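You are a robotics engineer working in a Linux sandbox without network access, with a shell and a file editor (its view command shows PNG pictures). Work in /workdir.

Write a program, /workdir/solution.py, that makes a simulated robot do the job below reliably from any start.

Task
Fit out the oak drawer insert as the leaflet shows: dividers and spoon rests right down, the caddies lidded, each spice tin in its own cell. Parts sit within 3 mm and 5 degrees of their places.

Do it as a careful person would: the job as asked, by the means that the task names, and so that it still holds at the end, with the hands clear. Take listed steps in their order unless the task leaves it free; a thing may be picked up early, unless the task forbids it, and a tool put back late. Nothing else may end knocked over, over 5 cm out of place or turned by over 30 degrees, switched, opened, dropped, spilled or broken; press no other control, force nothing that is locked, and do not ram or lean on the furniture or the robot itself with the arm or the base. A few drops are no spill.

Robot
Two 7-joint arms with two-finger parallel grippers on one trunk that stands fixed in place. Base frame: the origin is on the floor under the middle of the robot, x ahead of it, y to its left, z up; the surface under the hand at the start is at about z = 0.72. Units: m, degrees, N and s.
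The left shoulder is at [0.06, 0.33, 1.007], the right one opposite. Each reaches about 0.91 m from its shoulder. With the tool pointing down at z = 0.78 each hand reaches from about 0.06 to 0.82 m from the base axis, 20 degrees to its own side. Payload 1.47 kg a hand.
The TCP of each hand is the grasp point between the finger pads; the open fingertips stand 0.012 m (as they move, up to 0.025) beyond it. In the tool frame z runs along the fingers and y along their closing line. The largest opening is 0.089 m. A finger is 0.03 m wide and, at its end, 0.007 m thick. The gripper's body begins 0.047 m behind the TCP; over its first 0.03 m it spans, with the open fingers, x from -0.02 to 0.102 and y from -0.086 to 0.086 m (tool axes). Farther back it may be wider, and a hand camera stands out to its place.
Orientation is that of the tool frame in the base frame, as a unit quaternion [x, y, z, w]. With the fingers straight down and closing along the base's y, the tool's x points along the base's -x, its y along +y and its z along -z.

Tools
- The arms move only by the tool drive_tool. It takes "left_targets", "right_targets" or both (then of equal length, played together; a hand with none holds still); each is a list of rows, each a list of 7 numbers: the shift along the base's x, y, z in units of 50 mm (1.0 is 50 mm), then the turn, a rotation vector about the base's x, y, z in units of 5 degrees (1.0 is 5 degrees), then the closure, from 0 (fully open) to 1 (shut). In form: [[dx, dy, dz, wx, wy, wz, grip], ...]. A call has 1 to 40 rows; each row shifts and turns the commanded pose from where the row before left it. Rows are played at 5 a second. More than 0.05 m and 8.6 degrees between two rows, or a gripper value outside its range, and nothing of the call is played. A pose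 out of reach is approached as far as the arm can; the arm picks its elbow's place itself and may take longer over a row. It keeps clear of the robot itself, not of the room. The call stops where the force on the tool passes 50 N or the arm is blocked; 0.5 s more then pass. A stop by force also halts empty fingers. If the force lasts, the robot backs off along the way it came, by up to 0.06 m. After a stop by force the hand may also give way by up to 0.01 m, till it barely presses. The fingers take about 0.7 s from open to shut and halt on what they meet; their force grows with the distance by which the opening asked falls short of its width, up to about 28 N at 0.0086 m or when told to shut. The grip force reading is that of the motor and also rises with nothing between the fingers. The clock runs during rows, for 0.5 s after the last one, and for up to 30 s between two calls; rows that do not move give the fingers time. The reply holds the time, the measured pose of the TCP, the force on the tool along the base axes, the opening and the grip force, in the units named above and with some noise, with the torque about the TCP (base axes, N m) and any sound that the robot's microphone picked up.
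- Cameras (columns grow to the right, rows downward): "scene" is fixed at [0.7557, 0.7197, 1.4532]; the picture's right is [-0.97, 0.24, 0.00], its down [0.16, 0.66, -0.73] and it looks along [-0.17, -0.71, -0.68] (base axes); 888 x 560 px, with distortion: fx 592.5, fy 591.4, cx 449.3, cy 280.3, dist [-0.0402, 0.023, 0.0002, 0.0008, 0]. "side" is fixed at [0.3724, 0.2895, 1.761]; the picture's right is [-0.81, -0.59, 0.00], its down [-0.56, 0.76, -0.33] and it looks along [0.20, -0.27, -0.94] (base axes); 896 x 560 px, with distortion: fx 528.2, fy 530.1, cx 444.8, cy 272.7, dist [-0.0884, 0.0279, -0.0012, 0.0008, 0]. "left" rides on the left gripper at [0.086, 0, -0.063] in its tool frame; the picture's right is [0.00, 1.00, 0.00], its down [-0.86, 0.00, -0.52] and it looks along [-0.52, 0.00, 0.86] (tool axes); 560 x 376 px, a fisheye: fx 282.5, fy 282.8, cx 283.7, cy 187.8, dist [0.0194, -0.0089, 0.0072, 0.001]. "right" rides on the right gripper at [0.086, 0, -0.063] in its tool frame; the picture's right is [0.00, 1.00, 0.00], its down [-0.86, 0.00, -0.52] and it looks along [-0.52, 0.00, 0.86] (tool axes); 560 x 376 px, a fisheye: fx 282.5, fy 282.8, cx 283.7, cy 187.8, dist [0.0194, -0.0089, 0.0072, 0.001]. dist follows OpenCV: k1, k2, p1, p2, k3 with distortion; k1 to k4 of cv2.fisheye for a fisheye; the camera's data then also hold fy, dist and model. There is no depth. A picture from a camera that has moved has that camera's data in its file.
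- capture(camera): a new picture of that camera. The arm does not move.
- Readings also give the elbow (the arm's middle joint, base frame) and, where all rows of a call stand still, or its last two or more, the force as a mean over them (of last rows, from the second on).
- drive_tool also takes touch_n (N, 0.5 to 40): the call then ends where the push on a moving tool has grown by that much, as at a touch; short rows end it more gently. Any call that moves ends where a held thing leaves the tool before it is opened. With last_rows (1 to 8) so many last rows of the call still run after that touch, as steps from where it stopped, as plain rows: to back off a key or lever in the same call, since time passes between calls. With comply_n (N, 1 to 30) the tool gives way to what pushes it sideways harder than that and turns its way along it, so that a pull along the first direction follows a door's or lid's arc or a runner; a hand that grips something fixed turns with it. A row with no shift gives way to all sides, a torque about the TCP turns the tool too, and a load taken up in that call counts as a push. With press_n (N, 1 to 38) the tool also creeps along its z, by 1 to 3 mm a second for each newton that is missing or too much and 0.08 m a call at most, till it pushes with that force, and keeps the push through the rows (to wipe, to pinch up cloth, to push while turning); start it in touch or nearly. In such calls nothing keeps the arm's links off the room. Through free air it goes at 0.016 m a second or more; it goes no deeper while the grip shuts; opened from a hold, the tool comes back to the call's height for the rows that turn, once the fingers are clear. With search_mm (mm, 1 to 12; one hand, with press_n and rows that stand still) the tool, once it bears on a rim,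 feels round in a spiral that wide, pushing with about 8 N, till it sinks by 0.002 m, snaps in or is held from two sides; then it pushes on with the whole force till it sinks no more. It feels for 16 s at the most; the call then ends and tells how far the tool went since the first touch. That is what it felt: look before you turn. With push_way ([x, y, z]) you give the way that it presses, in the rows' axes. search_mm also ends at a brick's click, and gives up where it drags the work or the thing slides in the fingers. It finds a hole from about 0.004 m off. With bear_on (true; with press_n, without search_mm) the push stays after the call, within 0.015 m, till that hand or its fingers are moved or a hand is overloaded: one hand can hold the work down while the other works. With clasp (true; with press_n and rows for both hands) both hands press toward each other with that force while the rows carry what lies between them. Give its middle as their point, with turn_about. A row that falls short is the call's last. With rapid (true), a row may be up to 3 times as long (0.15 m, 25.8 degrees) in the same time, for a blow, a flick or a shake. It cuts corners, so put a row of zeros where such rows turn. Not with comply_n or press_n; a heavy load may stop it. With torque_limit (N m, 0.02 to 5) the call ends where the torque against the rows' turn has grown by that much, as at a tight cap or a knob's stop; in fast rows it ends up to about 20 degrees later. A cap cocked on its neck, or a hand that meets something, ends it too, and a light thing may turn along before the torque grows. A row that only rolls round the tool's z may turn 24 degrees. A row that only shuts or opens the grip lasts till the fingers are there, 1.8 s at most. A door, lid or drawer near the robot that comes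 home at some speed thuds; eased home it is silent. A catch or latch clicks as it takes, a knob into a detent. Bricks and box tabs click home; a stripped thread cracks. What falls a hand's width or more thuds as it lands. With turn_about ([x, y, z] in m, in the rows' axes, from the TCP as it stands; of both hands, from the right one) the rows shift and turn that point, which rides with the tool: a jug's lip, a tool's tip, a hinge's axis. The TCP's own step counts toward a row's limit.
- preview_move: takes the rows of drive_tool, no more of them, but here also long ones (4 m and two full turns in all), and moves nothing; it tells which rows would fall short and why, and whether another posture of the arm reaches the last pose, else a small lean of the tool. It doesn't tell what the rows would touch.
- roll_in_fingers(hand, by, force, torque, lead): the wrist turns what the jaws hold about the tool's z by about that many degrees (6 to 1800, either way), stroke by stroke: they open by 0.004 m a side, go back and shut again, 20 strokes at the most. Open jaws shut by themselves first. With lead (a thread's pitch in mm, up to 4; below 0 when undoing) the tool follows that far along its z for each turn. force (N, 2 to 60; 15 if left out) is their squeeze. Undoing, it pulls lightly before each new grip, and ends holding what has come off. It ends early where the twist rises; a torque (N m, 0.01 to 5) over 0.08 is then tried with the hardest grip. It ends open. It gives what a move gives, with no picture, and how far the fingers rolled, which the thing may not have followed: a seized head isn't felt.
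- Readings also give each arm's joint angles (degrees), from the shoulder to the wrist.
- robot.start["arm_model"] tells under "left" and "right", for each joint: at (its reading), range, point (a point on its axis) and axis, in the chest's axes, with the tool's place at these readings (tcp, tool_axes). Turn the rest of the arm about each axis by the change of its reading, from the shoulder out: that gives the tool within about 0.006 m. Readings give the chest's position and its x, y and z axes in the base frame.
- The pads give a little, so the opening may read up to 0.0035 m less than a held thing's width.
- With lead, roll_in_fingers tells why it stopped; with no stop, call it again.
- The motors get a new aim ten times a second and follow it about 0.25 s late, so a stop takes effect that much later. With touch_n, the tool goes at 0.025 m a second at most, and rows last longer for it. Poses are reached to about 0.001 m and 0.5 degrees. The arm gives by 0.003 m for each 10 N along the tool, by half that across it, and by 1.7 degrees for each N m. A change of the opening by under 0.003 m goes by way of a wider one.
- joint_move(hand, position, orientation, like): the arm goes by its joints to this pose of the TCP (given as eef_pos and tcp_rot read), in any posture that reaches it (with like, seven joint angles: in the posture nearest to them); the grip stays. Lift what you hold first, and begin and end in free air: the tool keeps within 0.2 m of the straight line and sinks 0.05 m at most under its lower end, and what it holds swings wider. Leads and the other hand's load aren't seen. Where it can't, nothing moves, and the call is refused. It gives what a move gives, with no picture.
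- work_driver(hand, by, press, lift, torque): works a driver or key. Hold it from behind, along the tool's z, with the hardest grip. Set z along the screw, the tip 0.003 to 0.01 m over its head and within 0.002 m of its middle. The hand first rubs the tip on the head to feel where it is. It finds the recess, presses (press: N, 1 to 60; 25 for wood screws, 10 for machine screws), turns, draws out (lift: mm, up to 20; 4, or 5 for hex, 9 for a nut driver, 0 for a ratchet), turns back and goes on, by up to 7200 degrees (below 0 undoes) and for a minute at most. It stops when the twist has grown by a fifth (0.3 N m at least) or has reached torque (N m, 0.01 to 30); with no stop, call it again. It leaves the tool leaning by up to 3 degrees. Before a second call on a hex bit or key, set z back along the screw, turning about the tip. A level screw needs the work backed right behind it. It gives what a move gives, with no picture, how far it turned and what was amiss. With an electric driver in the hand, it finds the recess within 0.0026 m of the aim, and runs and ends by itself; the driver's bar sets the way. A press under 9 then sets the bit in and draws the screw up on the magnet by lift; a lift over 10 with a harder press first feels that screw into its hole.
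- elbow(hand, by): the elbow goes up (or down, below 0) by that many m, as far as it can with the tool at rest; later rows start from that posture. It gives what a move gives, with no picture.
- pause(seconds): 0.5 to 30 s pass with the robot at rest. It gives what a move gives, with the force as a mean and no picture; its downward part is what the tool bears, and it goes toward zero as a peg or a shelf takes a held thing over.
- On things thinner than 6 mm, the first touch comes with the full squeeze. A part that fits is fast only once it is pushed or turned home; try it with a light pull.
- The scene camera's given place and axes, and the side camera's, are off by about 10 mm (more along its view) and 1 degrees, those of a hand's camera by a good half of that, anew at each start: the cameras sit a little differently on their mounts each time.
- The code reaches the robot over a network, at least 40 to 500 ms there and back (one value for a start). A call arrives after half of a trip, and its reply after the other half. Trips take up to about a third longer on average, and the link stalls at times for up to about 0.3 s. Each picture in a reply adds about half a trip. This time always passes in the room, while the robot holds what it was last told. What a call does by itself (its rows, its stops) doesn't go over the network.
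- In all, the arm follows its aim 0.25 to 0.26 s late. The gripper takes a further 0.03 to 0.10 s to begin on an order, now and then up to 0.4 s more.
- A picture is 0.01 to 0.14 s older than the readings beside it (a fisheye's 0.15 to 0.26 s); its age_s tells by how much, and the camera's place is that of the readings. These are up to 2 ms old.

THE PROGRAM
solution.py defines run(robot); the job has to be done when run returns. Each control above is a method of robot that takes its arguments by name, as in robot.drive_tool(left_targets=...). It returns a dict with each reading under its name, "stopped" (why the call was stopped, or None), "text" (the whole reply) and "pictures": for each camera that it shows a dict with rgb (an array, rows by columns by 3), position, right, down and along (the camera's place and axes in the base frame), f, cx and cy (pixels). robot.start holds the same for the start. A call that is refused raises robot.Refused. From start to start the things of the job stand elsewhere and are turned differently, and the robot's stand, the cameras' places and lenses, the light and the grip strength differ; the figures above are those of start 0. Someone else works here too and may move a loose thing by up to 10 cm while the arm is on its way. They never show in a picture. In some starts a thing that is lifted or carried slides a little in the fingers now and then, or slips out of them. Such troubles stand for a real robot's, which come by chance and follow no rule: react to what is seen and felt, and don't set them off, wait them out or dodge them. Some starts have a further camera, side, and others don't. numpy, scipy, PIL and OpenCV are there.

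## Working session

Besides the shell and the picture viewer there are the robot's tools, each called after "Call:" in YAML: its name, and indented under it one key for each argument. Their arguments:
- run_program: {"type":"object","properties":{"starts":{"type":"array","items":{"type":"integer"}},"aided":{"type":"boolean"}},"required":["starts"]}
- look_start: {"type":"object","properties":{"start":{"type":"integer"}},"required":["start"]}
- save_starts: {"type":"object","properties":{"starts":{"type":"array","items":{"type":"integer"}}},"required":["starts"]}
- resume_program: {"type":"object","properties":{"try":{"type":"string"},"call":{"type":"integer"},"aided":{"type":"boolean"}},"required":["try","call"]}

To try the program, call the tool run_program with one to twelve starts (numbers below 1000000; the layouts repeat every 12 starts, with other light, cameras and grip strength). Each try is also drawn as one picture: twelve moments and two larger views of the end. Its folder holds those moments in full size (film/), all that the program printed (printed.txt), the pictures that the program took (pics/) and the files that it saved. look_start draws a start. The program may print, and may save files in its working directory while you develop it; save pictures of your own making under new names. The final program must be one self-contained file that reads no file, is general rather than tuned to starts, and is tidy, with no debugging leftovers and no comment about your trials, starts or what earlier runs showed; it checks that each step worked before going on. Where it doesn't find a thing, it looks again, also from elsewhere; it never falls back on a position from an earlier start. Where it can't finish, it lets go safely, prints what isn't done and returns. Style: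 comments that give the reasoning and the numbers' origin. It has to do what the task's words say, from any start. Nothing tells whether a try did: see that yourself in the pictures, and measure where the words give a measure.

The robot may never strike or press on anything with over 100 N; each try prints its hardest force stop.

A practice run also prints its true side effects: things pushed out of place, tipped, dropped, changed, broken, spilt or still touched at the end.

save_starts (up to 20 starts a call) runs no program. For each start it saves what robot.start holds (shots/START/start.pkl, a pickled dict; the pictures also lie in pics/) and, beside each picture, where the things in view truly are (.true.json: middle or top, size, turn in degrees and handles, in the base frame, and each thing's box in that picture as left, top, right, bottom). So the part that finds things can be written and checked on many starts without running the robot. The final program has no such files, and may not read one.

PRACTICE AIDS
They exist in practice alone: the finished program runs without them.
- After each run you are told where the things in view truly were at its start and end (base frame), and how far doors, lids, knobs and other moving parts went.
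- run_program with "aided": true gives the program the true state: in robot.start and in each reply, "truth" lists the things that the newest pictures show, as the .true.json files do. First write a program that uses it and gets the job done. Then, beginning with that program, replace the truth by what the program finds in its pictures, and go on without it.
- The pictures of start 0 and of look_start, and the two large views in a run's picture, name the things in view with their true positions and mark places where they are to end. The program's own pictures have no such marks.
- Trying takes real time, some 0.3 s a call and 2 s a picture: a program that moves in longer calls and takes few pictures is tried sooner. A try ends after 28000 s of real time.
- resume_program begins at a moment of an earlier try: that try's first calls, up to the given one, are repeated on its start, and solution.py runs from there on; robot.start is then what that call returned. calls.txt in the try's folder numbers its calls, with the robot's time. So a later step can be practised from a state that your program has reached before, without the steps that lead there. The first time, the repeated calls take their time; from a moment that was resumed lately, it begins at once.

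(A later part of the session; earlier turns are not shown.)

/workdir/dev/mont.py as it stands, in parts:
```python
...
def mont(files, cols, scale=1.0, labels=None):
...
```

View /workdir/view/a.png

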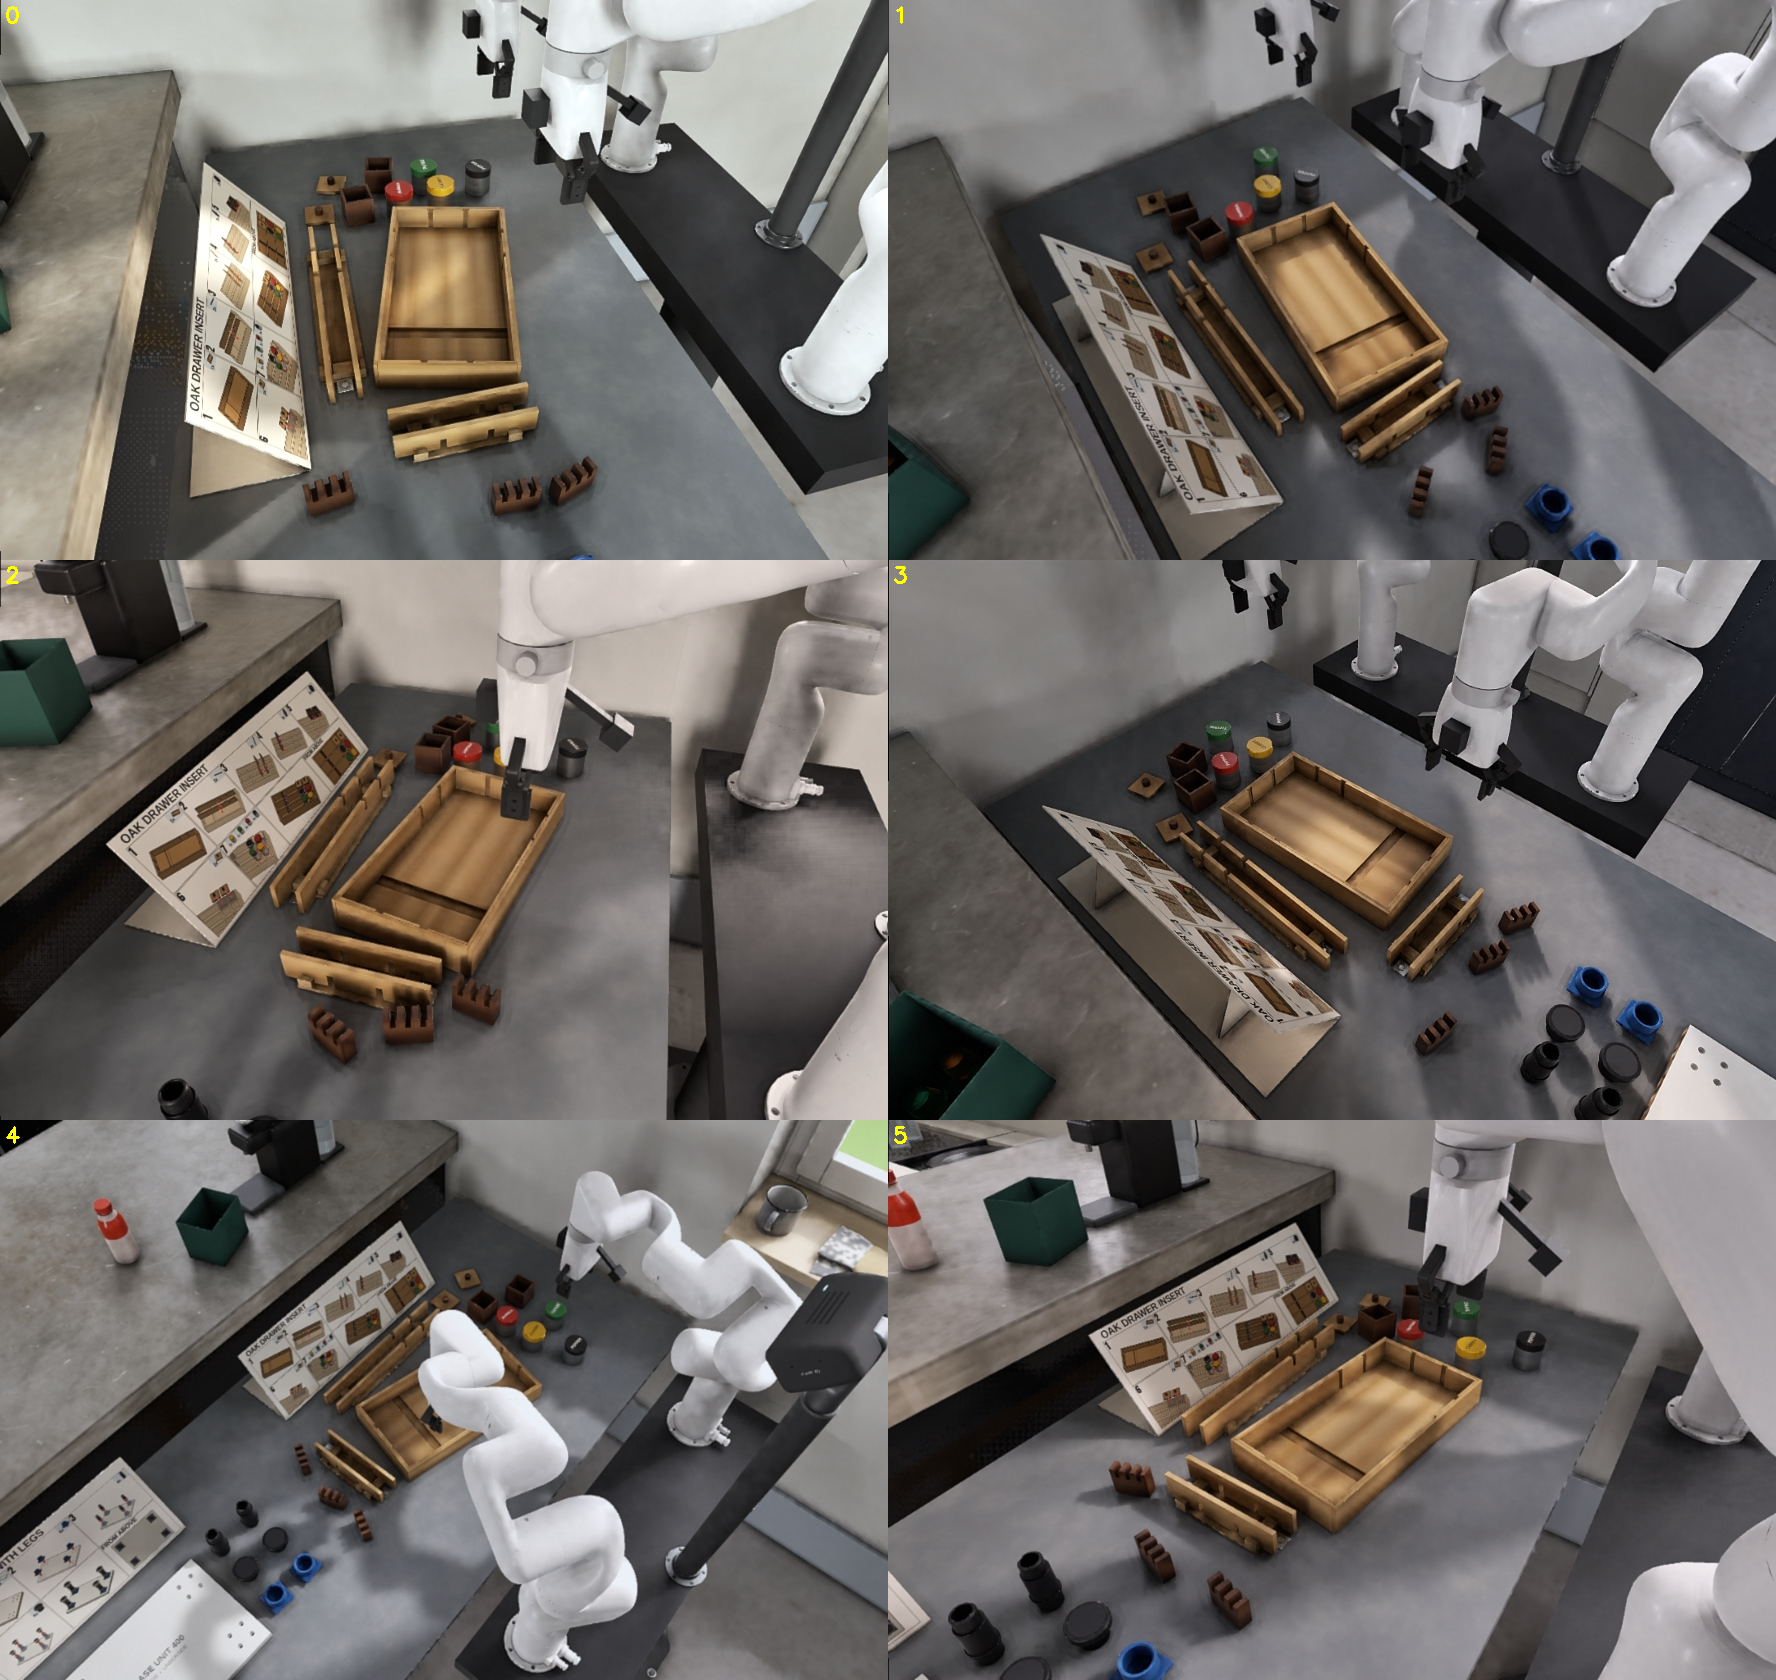

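View /workdir/view/b.png

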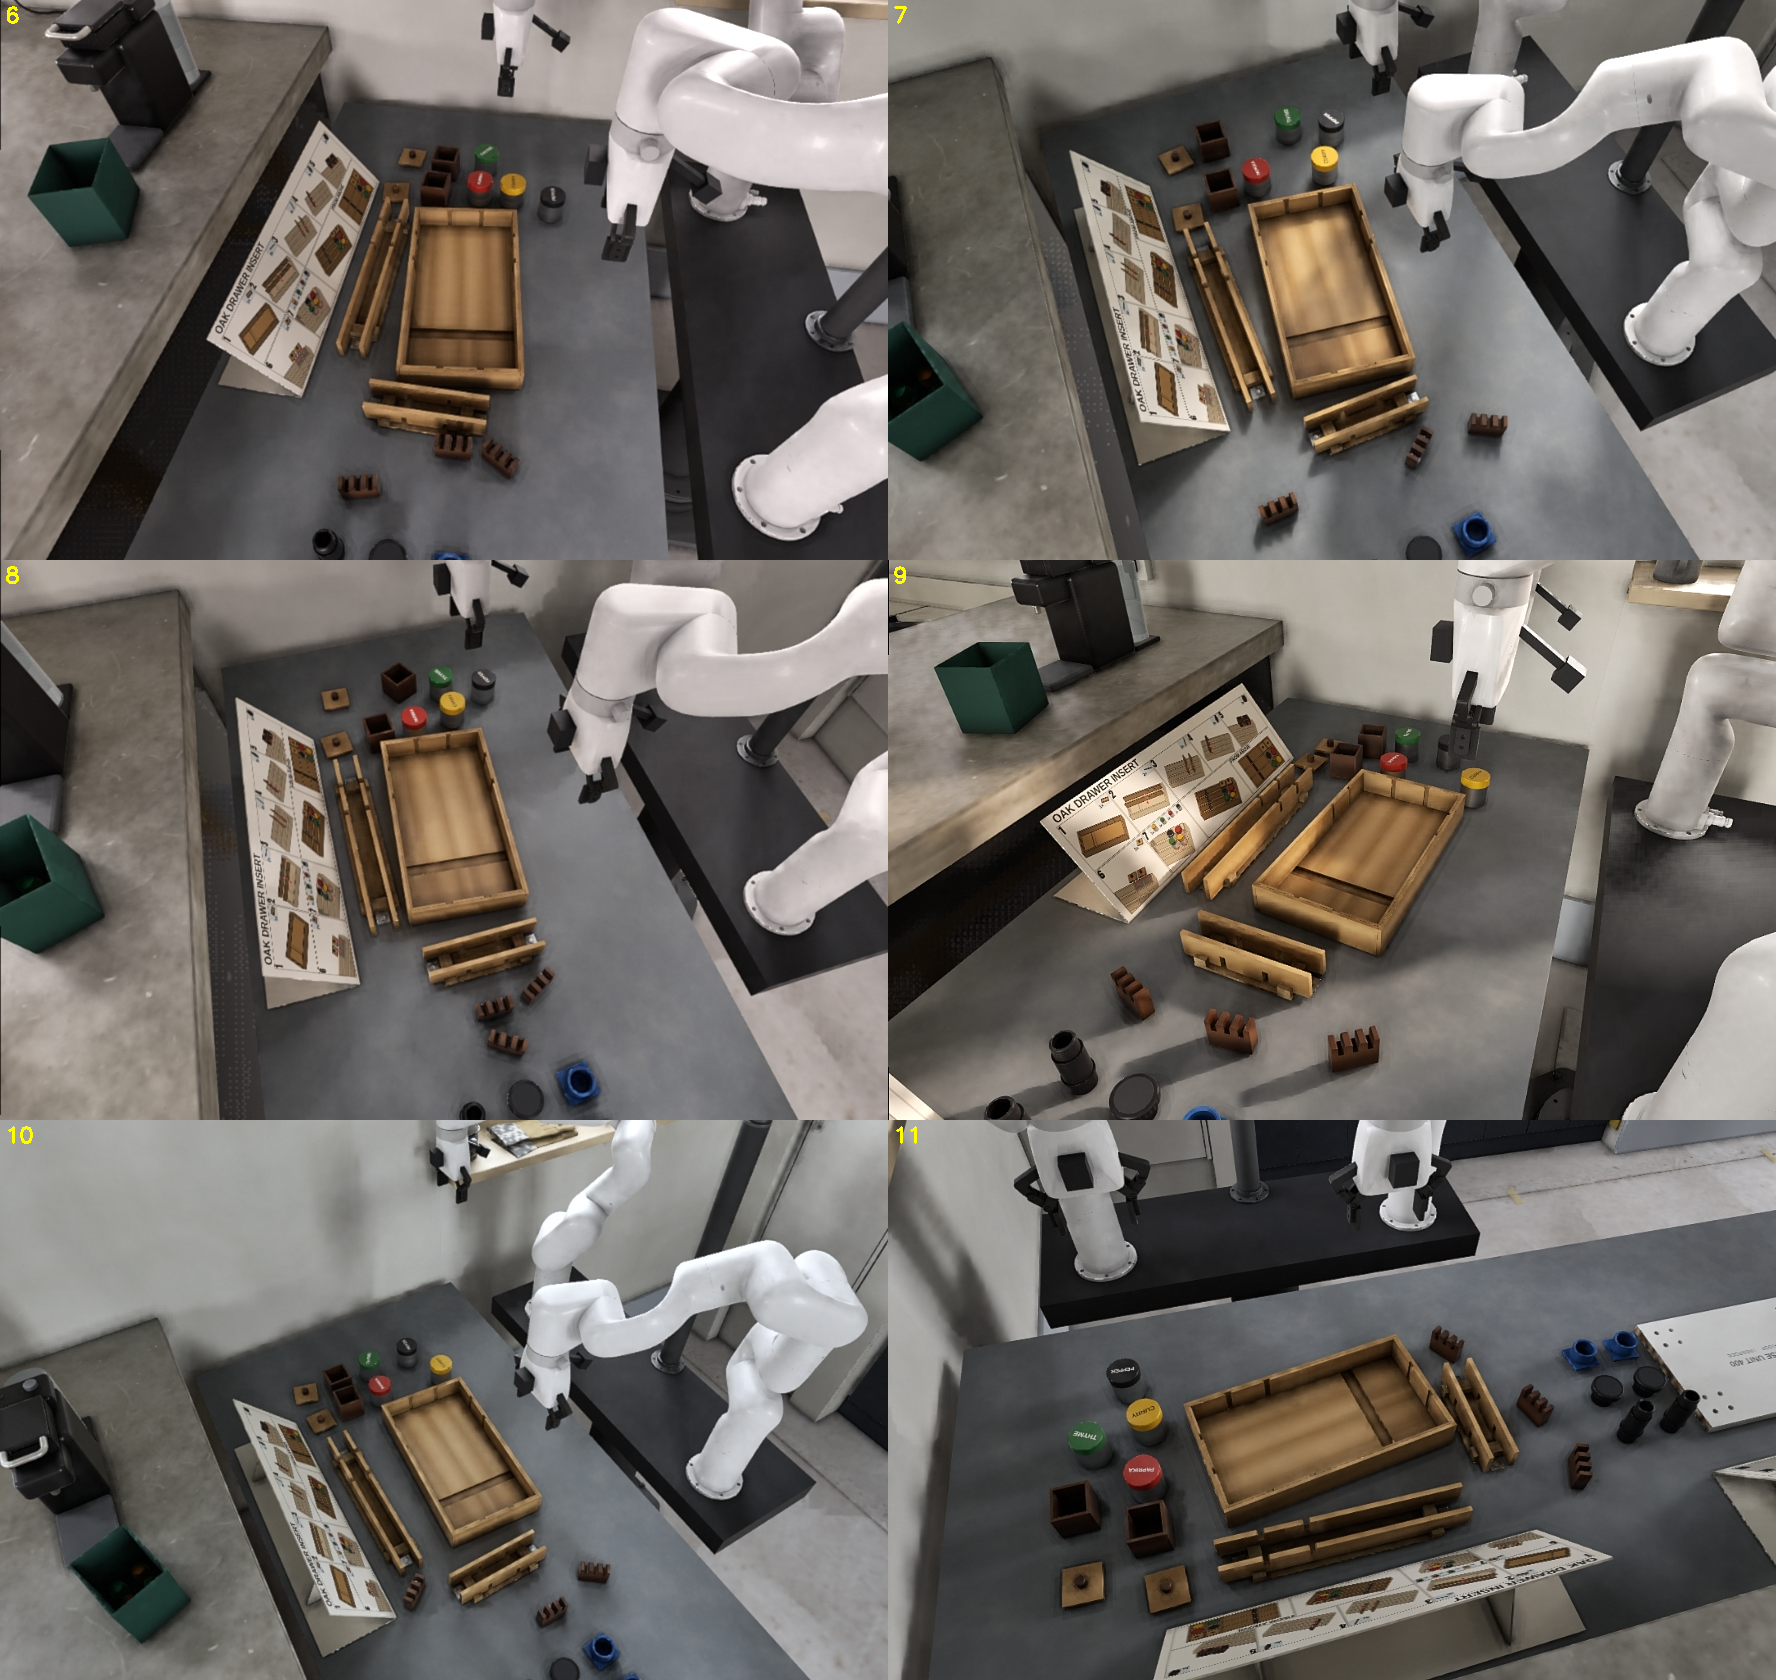

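```bash
cd /workdir; cat > dev/cam.py <<'E'
import numpy as np, cv2, json
class Cam:
    def __init__(s,p):
        s.pos=np.array(p['position'],float)
        R=np.array([p['right'],p['down'],p['along']],float)
        u,_,v=np.linalg.svd(R); s.R=u@v
        s.K=np.array([[p['f'],0,p['cx']],[0,p.get('fy',p['f']),p['cy']],[0,0,1.]])
        s.d=np.array(p.get('dist',[0]*5),float); s.fish=p.get('model')=='fisheye'
        s.rgb=p.get('rgb')
    def proj(s,P):
        P=np.asarray(P,float); sh=P.shape[:-1]
        q=(P.reshape(-1,3)-s.pos)@s.R.T
        if s.fish:
            r=np.hypot(q[:,0],q[:,1])+1e-12; t=np.arctan2(r,q[:,2]); t2=t*t
            td=t*(1+t2*(s.d[0]+t2*(s.d[1]+t2*(s.d[2]+t2*s.d[3]))))
            x=q[:,0]/r*td; y=q[:,1]/r*td
        else:
            a=q[:,0]/q[:,2]; b=q[:,1]/q[:,2]; r2=a*a+b*b
            k=1+r2*(s.d[0]+r2*(s.d[1]+r2*s.d[4]))
            x=a*k+2*s.d[2]*a*b+s.d[3]*(r2+2*a*a); y=b*k+s.d[2]*(r2+2*b*b)+2*s.d[3]*a*b
        return np.stack([s.K[0,0]*x+s.K[0,2],s.K[1,1]*y+s.K[1,2]],-1).reshape(sh+(2,))
    def ray(s,uv):
        uv=np.asarray(uv,float).reshape(-1,1,2)
        if s.fish:
            x=(uv[:,0,0]-s.K[0,2])/s.K[0,0]; y=(uv[:,0,1]-s.K[1,2])/s.K[1,1]
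            td=np.hypot(x,y)+1e-12; t=td.copy()
            for _ in range(10):
                t2=t*t; t=td/(1+t2*(s.d[0]+t2*(s.d[1]+t2*(s.d[2]+t2*s.d[3]))))
            v=np.stack([x/td*np.sin(t),y/td*np.sin(t),np.cos(t)],-1)
        else:
            n=cv2.undistortPoints(uv,s.K,s.d)[:,0]; v=np.c_[n,np.ones(len(n))]; v/=np.linalg.norm(v,axis=1)[:,None]
        return v@s.R
    def onz(s,uv,z):
        v=s.ray(uv); return s.pos+v*((z-s.pos[2])/v[:,2])[:,None]
def load(path):
    p=json.load(open(path[:-4]+'.json')); p['rgb']=cv2.imread(path)[:,:,::-1].copy(); return Cam(p)
def tri(cs,uvs):
    A=np.zeros((3,3)); b=np.zeros(3)
    for c,uv in zip(cs,uvs):
        v=c.ray(uv)[0]; M=np.eye(3)-np.outer(v,v); A+=M; b+=M@c.pos
    return np.linalg.solve(A,b)
E
python3 -c "
import sys; sys.path.insert(0,'dev')
from cam import *
a=load('shots/0/pics/000_scene.png'); b=load('shots/0/pics/000_side.png')
print(a.onz([[285,222],[311,468]],0.72))
print(tri([a,b],[[186,420],[186,262]]),tri([a,b],[[204,163],[379,57]]),tri([a,b],[[311,468],[265,320]]))
"
```

```text
[[ 0.85332216 -0.30169103  0.72      ]
 [ 0.84057081  0.27144983  0.72      ]]
[0.94124833 0.29922633 0.90386373] [ 0.95580525 -0.26322489  0.89150437] [0.82876278 0.28984296 0.73825535]
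```

```bash
cd /workdir; cat > dev/base.py <<'E'
import numpy as np, cv2, time, pickle
from scipy.spatial.transform import Rotation as Rot
DOWN=Rot.from_quat([0,1,0,0])
def ori(yaw=0,pitch=0,roll=0):
    return Rot.from_euler('z',yaw,degrees=True)*Rot.from_euler('y',-pitch,degrees=True)*Rot.from_euler('x',roll,degrees=True)*DOWN
class Arm:
    def __init__(s,robot,name):
        s.r=robot; s.n=name; s.last=robot.start
        s.p=np.array(robot.start[name+'_eef_pos']); s.R=Rot.from_quat(robot.start[name+'_tcp_rot']); s.g=0.0
    def rows(s,p,R,g,step=0.04,rot=7):
        d=np.array(p)-s.p; w=(R*s.R.inv()).as_rotvec(degrees=True)
        n=int(max(1,np.ceil(np.linalg.norm(d)/step),np.ceil(np.linalg.norm(w)/rot)))
        return [[*(d/n/0.05),*(w/n/5),g] for _ in range(n)]
    def go(s,p=None,R=None,g=None,step=0.04,hold=0,show=True,**kw):
        p=s.p if p is None else np.array(p,float); R=s.R if R is None else R; g=s.g if g is None else g
        rows=s.rows(p,R,g,step)+[[0]*6+[g]]*hold
        rows=[[float(x) for x in r] for r in rows]
        t=time.time()
        r=s.r.drive_tool(**{s.n+'_targets':rows},**kw)
        s.last=r; s.g=g
        m=np.array(r[s.n+'_eef_pos']); Rm=Rot.from_quat(r[s.n+'_tcp_rot'])
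        if show: print(s.n,'to',np.round(p,4),'err mm',np.round((m-p)*1e3,1),'deg',np.round((Rm*R.inv()).as_rotvec(degrees=True),2),'F',r[s.n+'_wrist_force'],'open',r[s.n+'_opening'],r[s.n+'_finger_force'],'stop',r['stopped'],'pics',list(r.get('pictures',{})),'t',r['t'],'real %.1f'%(time.time()-t))
        if r['stopped']: s.p=m; s.R=R
        else: s.p=p; s.R=R
        return r
    def pic(s):
        return s.r.capture(camera=s.n)
E
cat > dev/ex1.py <<'E'
def run(robot):
    print([a for a in dir(robot) if not a.startswith('_')])
    L=Arm(robot,'left'); R=Arm(robot,'right')
    r=L.go([0.45,0.33,1.0]); print(r['text'])
    r=R.go([0.75,-0.21,0.98],ori(0,28))
    for y in (-0.21,-0.07,0.07):
        R.go([0.85,y,0.89],ori(0,28),hold=2); r=R.pic()
    print(r['text'], list(r))
    R.go([0.75,-0.07,0.98],ori(0,28))
    R.go([0.45,-0.33,1.0],ori())
    L.go([0.75,0.21,0.98],ori(0,28))
    L.go([0.85,0.21,0.89],ori(0,28),hold=2); L.pic()
    L.go([0.75,0.21,0.98],ori(0,28))
    L.go([0.6,0.3,0.9],ori(0,0),hold=2); L.pic()
    L.go([0.57,0.1,0.9],ori(0,0),hold=2); L.pic()
    L.go([0.57,-0.1,0.9],ori(0,0),hold=2); L.pic()
E
cat dev/base.py dev/ex1.py > solution.py
```

```text
(no output)
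```

Call:
run_program:
  starts: [0]
  aided: true

```text
start 0: the program ran to its end; ended at 35 s after 20 calls; force stops 0; side effects: none; picture: runs/002_start0/film.png
truly, at the start (base frame, m): oak drawer insert middle [0.571, -0.001, 0.748], turned -104.0 degrees; long divider middle [0.75, -0.01, 0.747], turned -90.0 degrees; cross divider middle [0.615, 0.29, 0.747], turned 0.0 degrees; long divider middle [0.792, -0.01, 0.747], turned -90.0 degrees; cross divider middle [0.615, 0.246, 0.747], turned 0.0 degrees; spoon rest middle [0.5, 0.394, 0.745], turned 17.0 degrees; spoon rest middle [0.578, 0.396, 0.745], turned -3.0 degrees; spoon rest middle [0.81, 0.336, 0.745], turned 7.0 degrees; pepper tin middle [0.427, -0.318, 0.751], turned -61.0 degrees; paprika tin middle [0.607, -0.272, 0.751], turned -94.0 degrees; thyme tin middle [0.54, -0.347, 0.751], turned -89.0 degrees; curry tin middle [0.52, -0.273, 0.751], turned -92.0 degrees; walnut caddy middle [0.694, -0.278, 0.749], turned -85.0 degrees; caddy lid middle [0.773, -0.291, 0.733], turned -92.0 degrees; walnut caddy middle [0.633, -0.378, 0.749], turned -102.0 degrees; caddy lid middle [0.738, -0.397, 0.733], turned -102.0 degrees
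truly, at the end (base frame, m): oak drawer insert middle [0.571, -0.001, 0.748], turned -104.0 degrees; long divider middle [0.75, -0.01, 0.747], turned -90.0 degrees; cross divider middle [0.615, 0.29, 0.747], turned 0.0 degrees; long divider middle [0.792, -0.01, 0.747], turned -90.0 degrees; cross divider middle [0.615, 0.246, 0.747], turned 0.0 degrees; spoon rest middle [0.5, 0.394, 0.745], turned 17.0 degrees; spoon rest middle [0.578, 0.396, 0.745], turned -3.0 degrees; spoon rest middle [0.81, 0.336, 0.745], turned 7.0 degrees; pepper tin middle [0.427, -0.318, 0.751], turned -61.0 degrees; paprika tin middle [0.607, -0.272, 0.751], turned -94.0 degrees; thyme tin middle [0.54, -0.347, 0.751], turned -89.0 degrees; curry tin middle [0.52, -0.273, 0.751], turned -92.0 degrees; walnut caddy middle [0.694, -0.278, 0.749], turned -85.0 degrees; caddy lid middle [0.773, -0.291, 0.733], turned -92.0 degrees; walnut caddy middle [0.633, -0.378, 0.749], turned -102.0 degrees; caddy lid middle [0.738, -0.397, 0.733], turned -102.0 degrees
t_wrist_force: [0.1, 0.3, -0.1]
left_moment: [0.02, -0.01, -0.01]
left_opening: 0.0889
left_finger_force: 0.1
left_joint angles: [20.4, -17.7, -18.6, 128.4, -5.8, 68.5, -175.2]
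left_elbow: [0.0293, 0.363, 1.3016]
right_eef_pos: [0.4316, -0.2366, 1.0105]
right_tcp_rot: [0.0, 1.0, 0.0, 0.0]
right_wrist_force: [-0.9, 0.3, 0.5]
right_moment: [0.02, 0.01, -0.01]
right_opening: 0.0888
right_finger_force: 0.0
right_joint angles: [68.5, -27.6, -45.8, 127.3, -20.2, 73.7, -147.9]
right_elbow: [0.0548, -0.4399, 1.2811]
left joints allow a turn about the tool's z of: [0.0, -360.0]
chest position: [0.0, 0.0, 1.007]
chest axes: [[1.0, 0.0001, 0.0], [-0.0001, 1.0, 0.0001], [0.0, -0.0001, 1.0]]
right to [ 0.75 -0.21  0.98] err mm [0.7 0.4 0.8] deg [-0.19  0.23 -0.17] F [0.0, -0.1, 0.0] open 0.0888 0.1 stop None pics [] t 4.6 real 2.1
right to [ 0.85 -0.21  0.89] err mm [ 1.6 -0.3 -0.3] deg [-0.06  0.23 -0.25] F [-0.3, -0.1, 0.4] open 0.0888 0.1 stop None pics [] t 6.8 real 1.7
right to [ 0.85 -0.07  0.89] err mm [ -3.1 -18.4  -0.7] deg [-0.06 -0.02 -0.25] F [-0.6, 0.2, -0.2] open 0.0888 0.0 stop None pics [] t 9.0 real 1.6
right to [0.85 0.07 0.89] err mm [  -3.9 -156.2   -0.5] deg [-0.08 -0.02 -0.14] F [-0.1, 0.6, -0.2] open 0.0888 0.1 stop None pics [] t 10.6 real 1.2
taken ['stopped', 'text', 'taken', 'truth', 'pictures']
right to [ 0.75 -0.07  0.98] err mm [  -1.8 -156.2    1.1] deg [ 0.03 -0.02 -0.11] F [0.1, -0.1, 0.7] open 0.0888 0.1 stop None pics [] t 13.9 real 2.5
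right to [ 0.45 -0.33  1.  ] err mm [ 1.000e-01 -1.555e+02 -3.000e-01] deg [-0.11 -0.11 -0.11] F [0.7, 0.1, 0.7] open 0.0888 0.1 stop None pics [] t 17.1 real 4.3
left to [0.75 0.21 0.98] err mm [ 1.1 -0.9 -0.7] deg [-0.14 -0.13  0.08] F [0.0, 0.3, -0.4] open 0.0889 0.0 stop None pics [] t 20.6 real 2.9
left to [0.85 0.21 0.89] err mm [ 0.6  1.9 -0.3] deg [-0.14 -0.13  0.08] F [0.2, -0.2, -0.1] open 0.0889 0.0 stop None pics [] t 23.4 real 3.4
left to [0.75 0.21 0.98] err mm [-0.1  0.6 -0.4] deg [-0.11 -0.24 -0.03] F [-0.2, -0.8, -0.7] open 0.0889 0.1 stop None pics [] t 25.8 real 1.6
left to [0.6 0.3 0.9] err mm [1.6 0.3 1.1] deg [-0.11  0.    0.  ] F [-0.2, -0.6, 0.3] open 0.0889 0.1 stop None pics [] t 28.0 real 3.2
left to [0.57 0.1  0.9 ] err mm [-0.9 -0.3  0.2] deg [-0.11 -0.11  0.  ] F [-0.9, 0.3, 0.2] open 0.0889 0.0 stop None pics [] t 31.1 real 2.1
left to [ 0.57 -0.1   0.9 ] err mm [ 0.5  0.1 -0.5] deg [-0.11 -0.11  0.  ] F [-0.3, 0.0, -1.0] open 0.0889 0.0 stop None pics [] t 33.8 real 1.7
```

```bash
cd /workdir; ls -R runs/002_start0 | head -60; cat runs/002_start0/calls.txt; head -30 runs/002_start0/printed.txt
```

```text
runs/002_start0:
calls.txt
film
film.png
pics
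printed.txt
solution.py

runs/002_start0/film:
00_0s.png
01_7s.png
02_7s.png
03_14s.png
04_14s.png
05_21s.png
06_21s.png
07_26s.png
08_26s.png
09_31s.png
10_31s.png
11_35s.png

runs/002_start0/pics:
000_left.json
000_left.png
000_right.json
000_right.png
000_scene.json
000_scene.png
000_side.json
000_side.png
005_right.json
005_right.png
007_right.json
007_right.png
009_right.json
009_right.png
016_left.json
016_left.png
020_left.json
020_left.png
023_left.json
023_left.png
025_left.json
025_left.png
1 1.9 s drive_tool
2 4.6 s drive_tool
3 6.8 s drive_tool
4 7.2 s capture
5 9.0 s drive_tool
6 9.3 s capture
7 10.6 s drive_tool
8 10.9 s capture
9 13.9 s drive_tool
10 17.1 s drive_tool
11 20.6 s drive_tool
12 23.4 s drive_tool
13 23.8 s capture
14 25.8 s drive_tool
15 28.0 s drive_tool
16 28.4 s capture
17 31.1 s drive_tool
18 31.4 s capture
19 33.8 s drive_tool
20 34.2 s capture
['Refused', 'start']
left to [0.45 0.33 1.  ] err mm [-1.   2.1  0.8] deg [-0.23 -0.   -0.11] F [0.1, 0.3, -0.1] open 0.0889 0.1 stop None pics [] t 1.9 real 1.5
t: 1.9
left_eef_pos: [0.449, 0.3321, 1.0008]
left_tcp_rot: [0.0, 1.0, -0.002, 0.0]
left_wrist_force: [0.1, 0.3, -0.1]
left_moment: [0.02, -0.01, -0.01]
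left_opening: 0.0889
left_finger_force: 0.1
left_joint angles: [20.4, -17.7, -18.6, 128.4, -5.8, 68.5, -175.2]
left_elbow: [0.0293, 0.363, 1.3016]
right_eef_pos: [0.4316, -0.2366, 1.0105]
right_tcp_rot: [0.0, 1.0, 0.0, 0.0]
right_wrist_force: [-0.9, 0.3, 0.5]
right_moment: [0.02, 0.01, -0.01]
right_opening: 0.0888
right_finger_force: 0.0
right_joint angles: [68.5, -27.6, -45.8, 127.3, -20.2, 73.7, -147.9]
right_elbow: [0.0548, -0.4399, 1.2811]
left joints allow a turn about the tool's z of: [0.0, -360.0]
chest position: [0.0, 0.0, 1.007]
chest axes: [[1.0, 0.0001, 0.0], [-0.0001, 1.0, 0.0001], [0.0, -0.0001, 1.0]]
right to [ 0.75 -0.21  0.98] err mm [0.7 0.4 0.8] deg [-0.19  0.23 -0.17] F [0.0, -0.1, 0.0] open 0.0888 0.1 stop None pics [] t 4.6 real 2.1
right to [ 0.85 -0.21  0.89] err mm [ 1.6 -0.3 -0.3] deg [-0.06  0.23 -0.25] F [-0.3, -0.1, 0.4] open 0.0888 0.1 stop None pics [] t 6.8 real 1.7
right to [ 0.85 -0.07  0.89] err mm [ -3.1 -18.4  -0.7] deg [-0.06 -0.02 -0.25] F [-0.6, 0.2, -0.2] open 0.0888 0.0 stop None pics [] t 9.0 real 1.6
right to [0.85 0.07 0.89] err mm [  -3.9 -156.2   -0.5] deg [-0.08 -0.02 -0.14] F [-0.1, 0.6, -0.2] open 0.0888 0.1 stop None pics [] t 10.6 real 1.2
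taken ['stopped', 'text', 'taken', 'truth', 'pictures']
right to [ 0.75 -0.07  0.98] err mm [  -1.8 -156.2    1.1] deg [ 0.03 -0.02 -0.11] F [0.1, -0.1, 0.7] open 0.0888 0.1 stop None pics [] t 13.9 real 2.5
right to [ 0.45 -0.33  1.  ] err mm [ 1.000e-01 -1.555e+02 -3.000e-01] deg [-0.11 -0.11 -0.11] F [0.7, 0.1, 0.7] open 0.0888 0.1 stop None pics [] t 17.1 real 4.3
left to [0.75 0.21 0.98] err mm [ 1.1 -0.9 -0.7] deg [-0.14 -0.13  0.08] F [0.0, 0.3, -0.4] open 0.0889 0.0 stop None pics [] t 20.6 real 2.9
```

View /workdir/runs/002_start0/film.png

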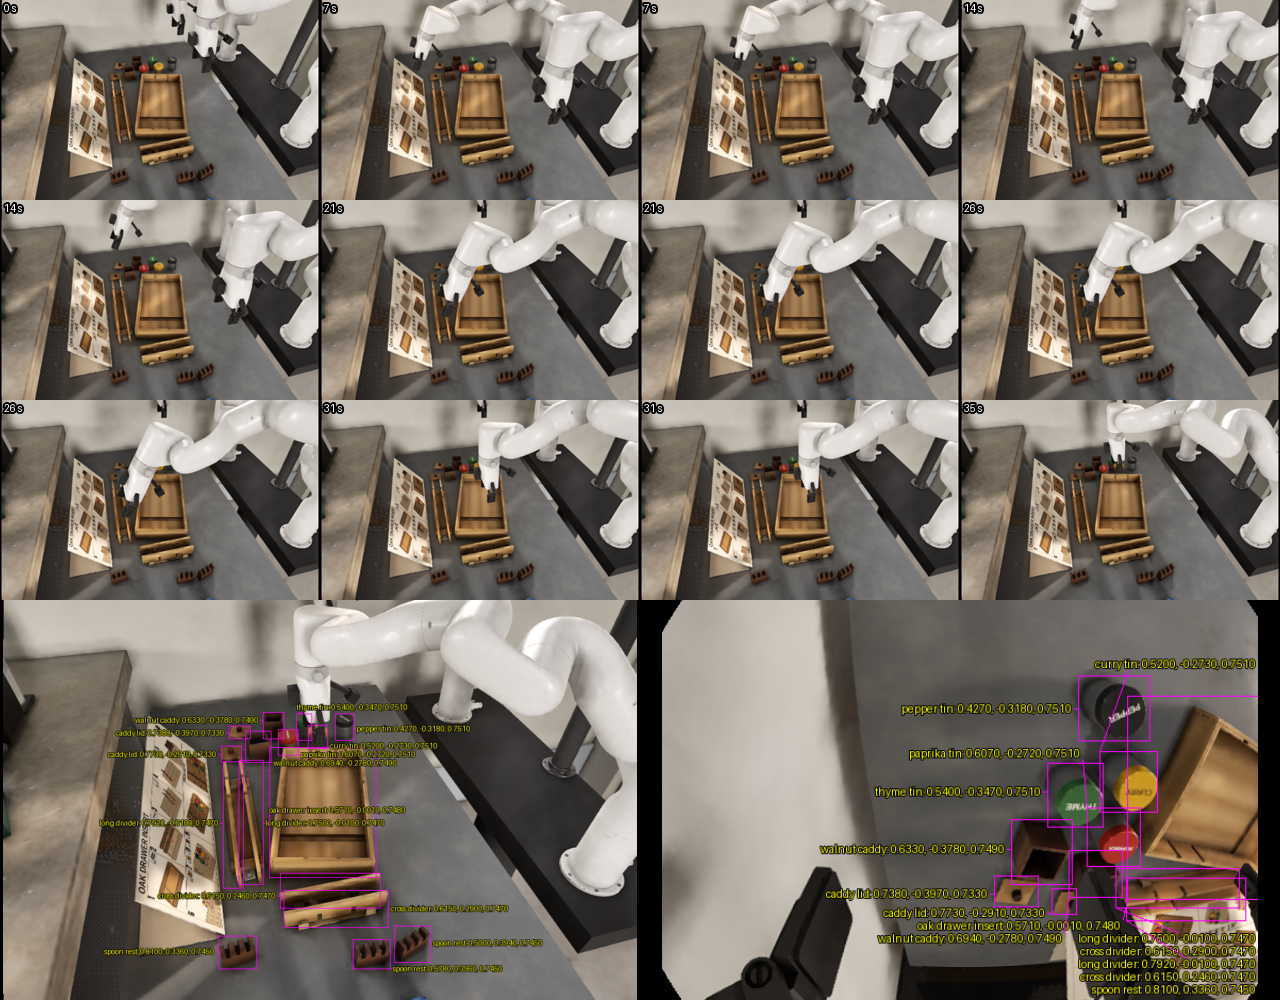

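```bash
cd /workdir; python3 -c "
import sys; sys.path.insert(0,'dev')
from cam import *; from mont import *
o=np.array([0.845,0,0.72]); up=np.array([0.105,0,0.175]); up/=np.linalg.norm(up)
ims=[]
for f,y0 in (('016_left',0.17),('009_right',-0.07),('005_right',-0.19)):
    c=load(f'runs/002_start0/pics/{f}.png')
    s=0.00025
    u,v=np.meshgrid(np.arange(-0.17,0.17,s),np.arange(0.23,-0.02,-s))
    P=o+v[...,None]*up+(y0-u)[...,None]*np.array([0,1,0])
    m=c.proj(P).astype(np.float32)
    im=cv2.remap(c.rgb[:,:,::-1],m[...,0],m[...,1],cv2.INTER_LANCZOS4)
    cv2.imwrite(f'view/leaf_{f}.png',im)
"
```

```text
(no output)
```

View /workdir/view/leaf_016_left.png

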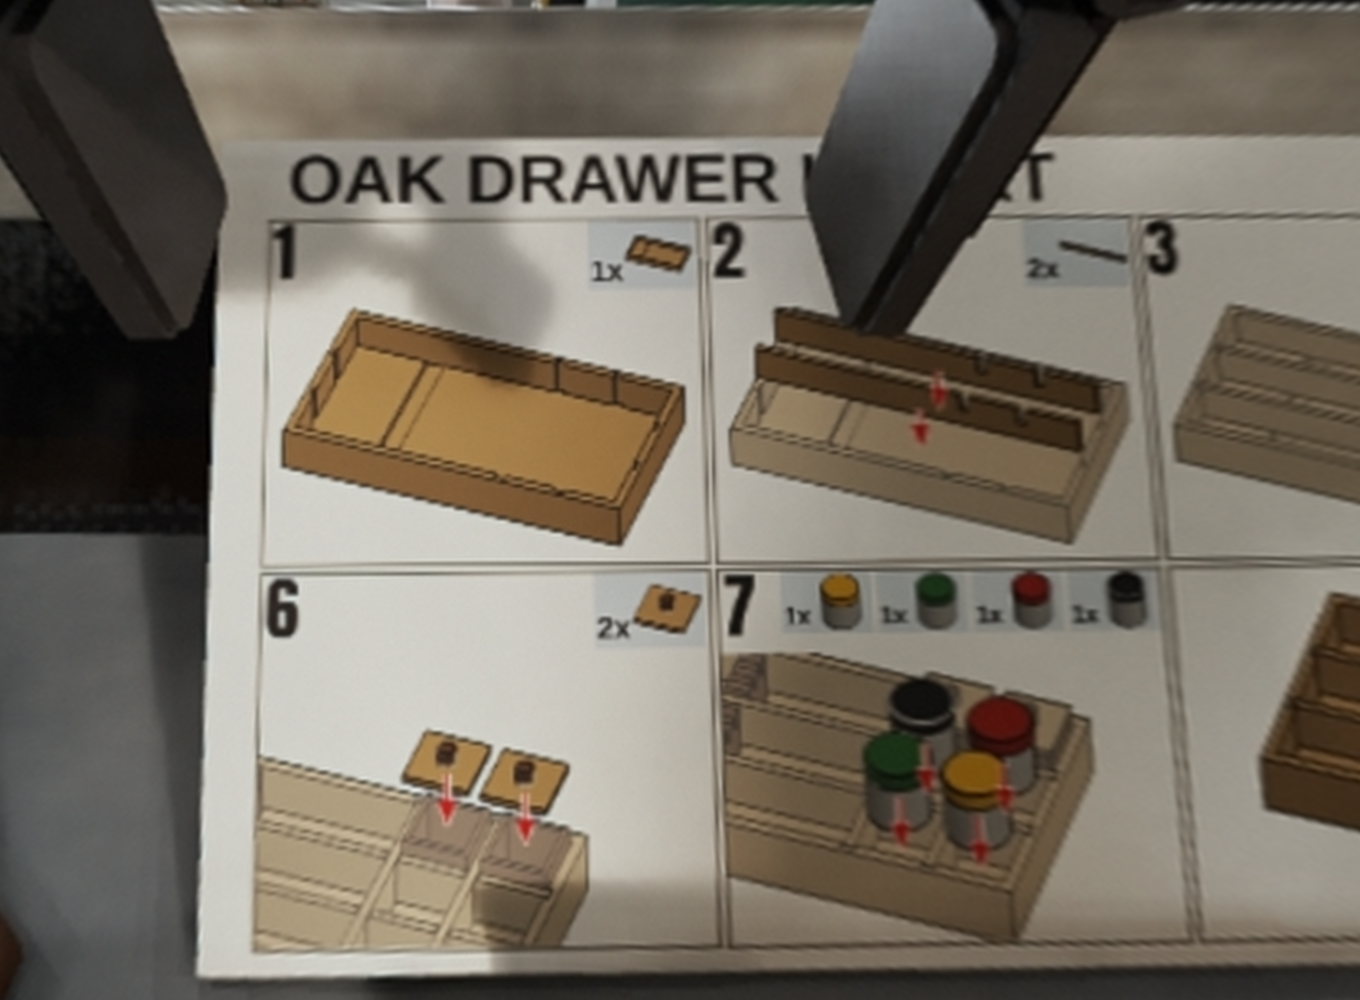

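View /workdir/view/leaf_009_right.png

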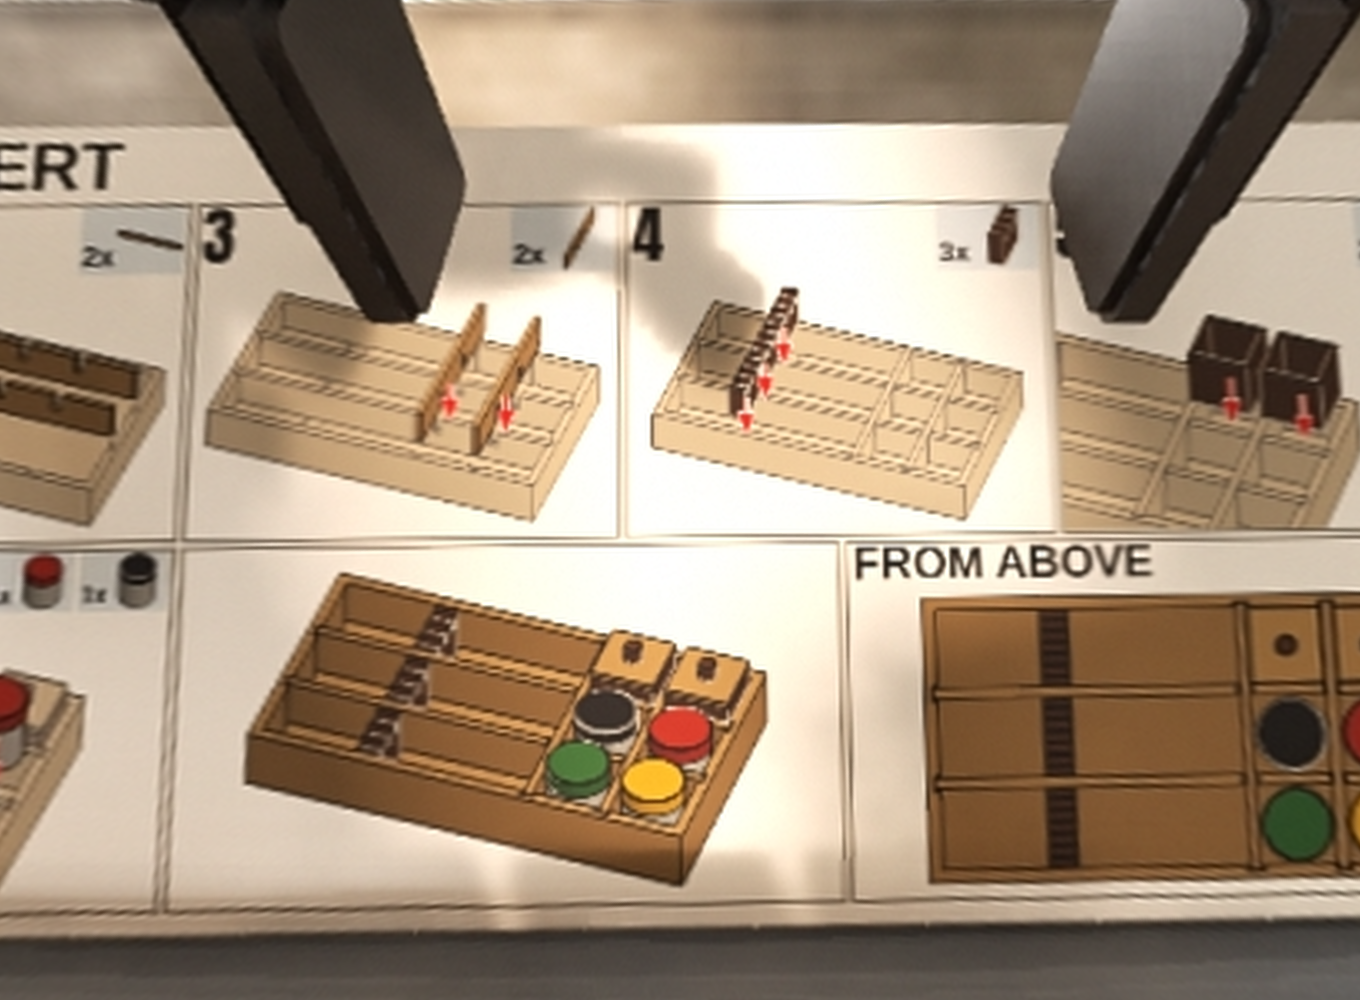

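View /workdir/view/leaf_005_right.png

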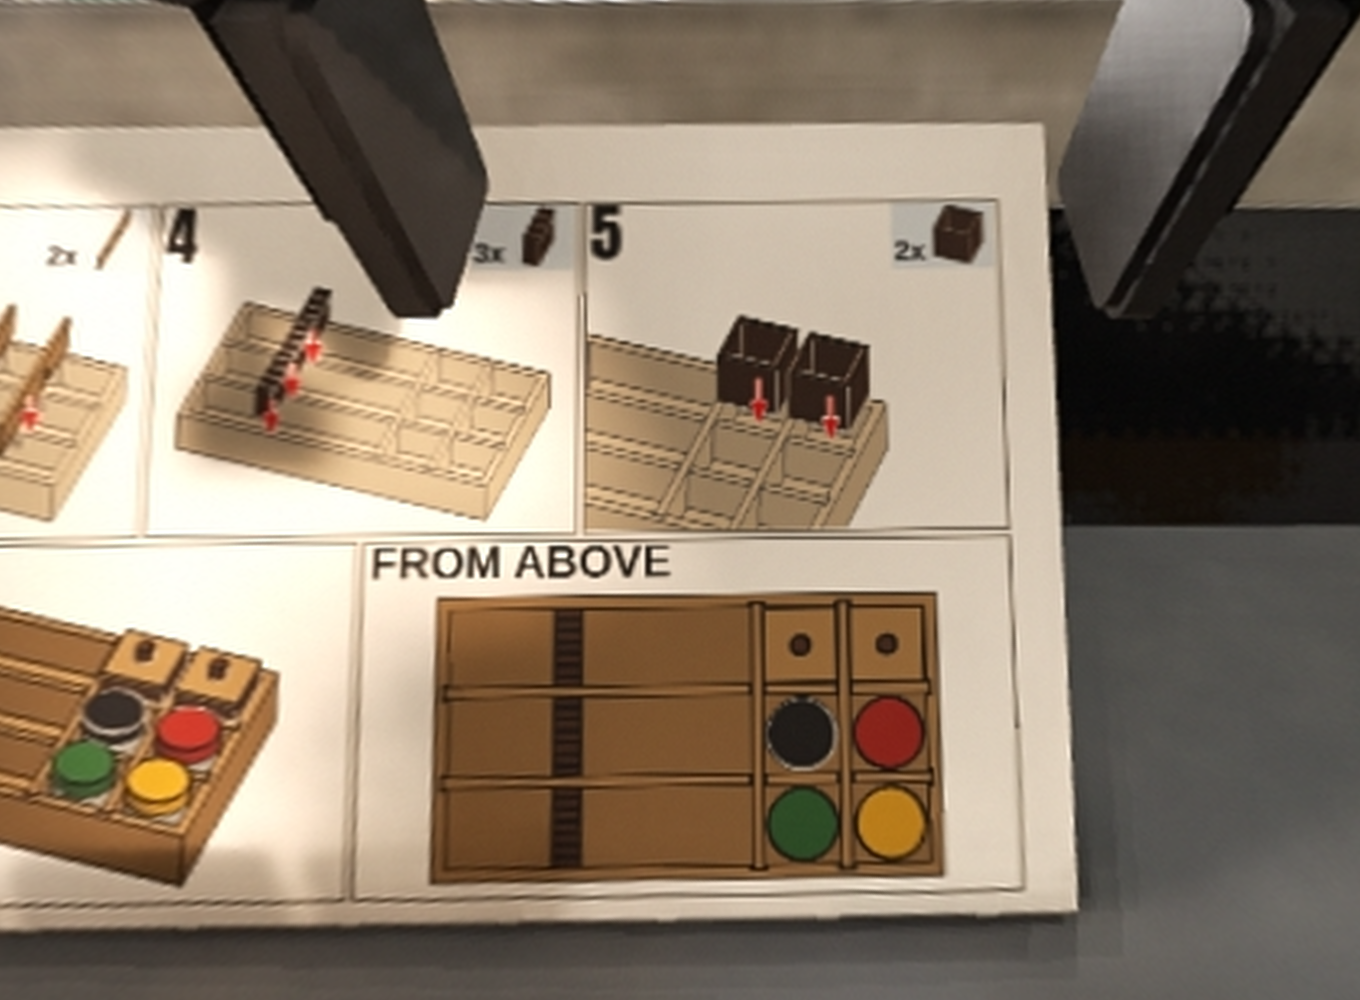

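```bash
cd /workdir; python3 -c "
import sys; sys.path.insert(0,'dev')
from cam import *; from mont import *
o=np.array([0.845,0,0.72]); up=np.array([0.105,0,0.175]); up/=np.linalg.norm(up)
ims=[]
for i in range(12):
  for cn in ('right','scene'):
    c=load(f'shots/{i}/pics/000_{cn}.png')
    s=0.001
    u,v=np.meshgrid(np.arange(0.0,0.32,s),np.arange(0.13,-0.03,-s))
    P=o+v[...,None]*up+(0-u)[...,None]*np.array([0,1,0])
    m=c.proj(P).astype(np.float32)
    ims.append(cv2.remap(c.rgb[:,:,::-1],m[...,0],m[...,1],cv2.INTER_LANCZOS4))
cv2.imwrite('view/a.png',mont(ims,4))
cv2.imwrite('view/b.png',mont([f'runs/002_start0/pics/{f}.png' for f in ('020_left','023_left','025_left','000_right')],2,1.6))
"
```

```text
(no output)
```

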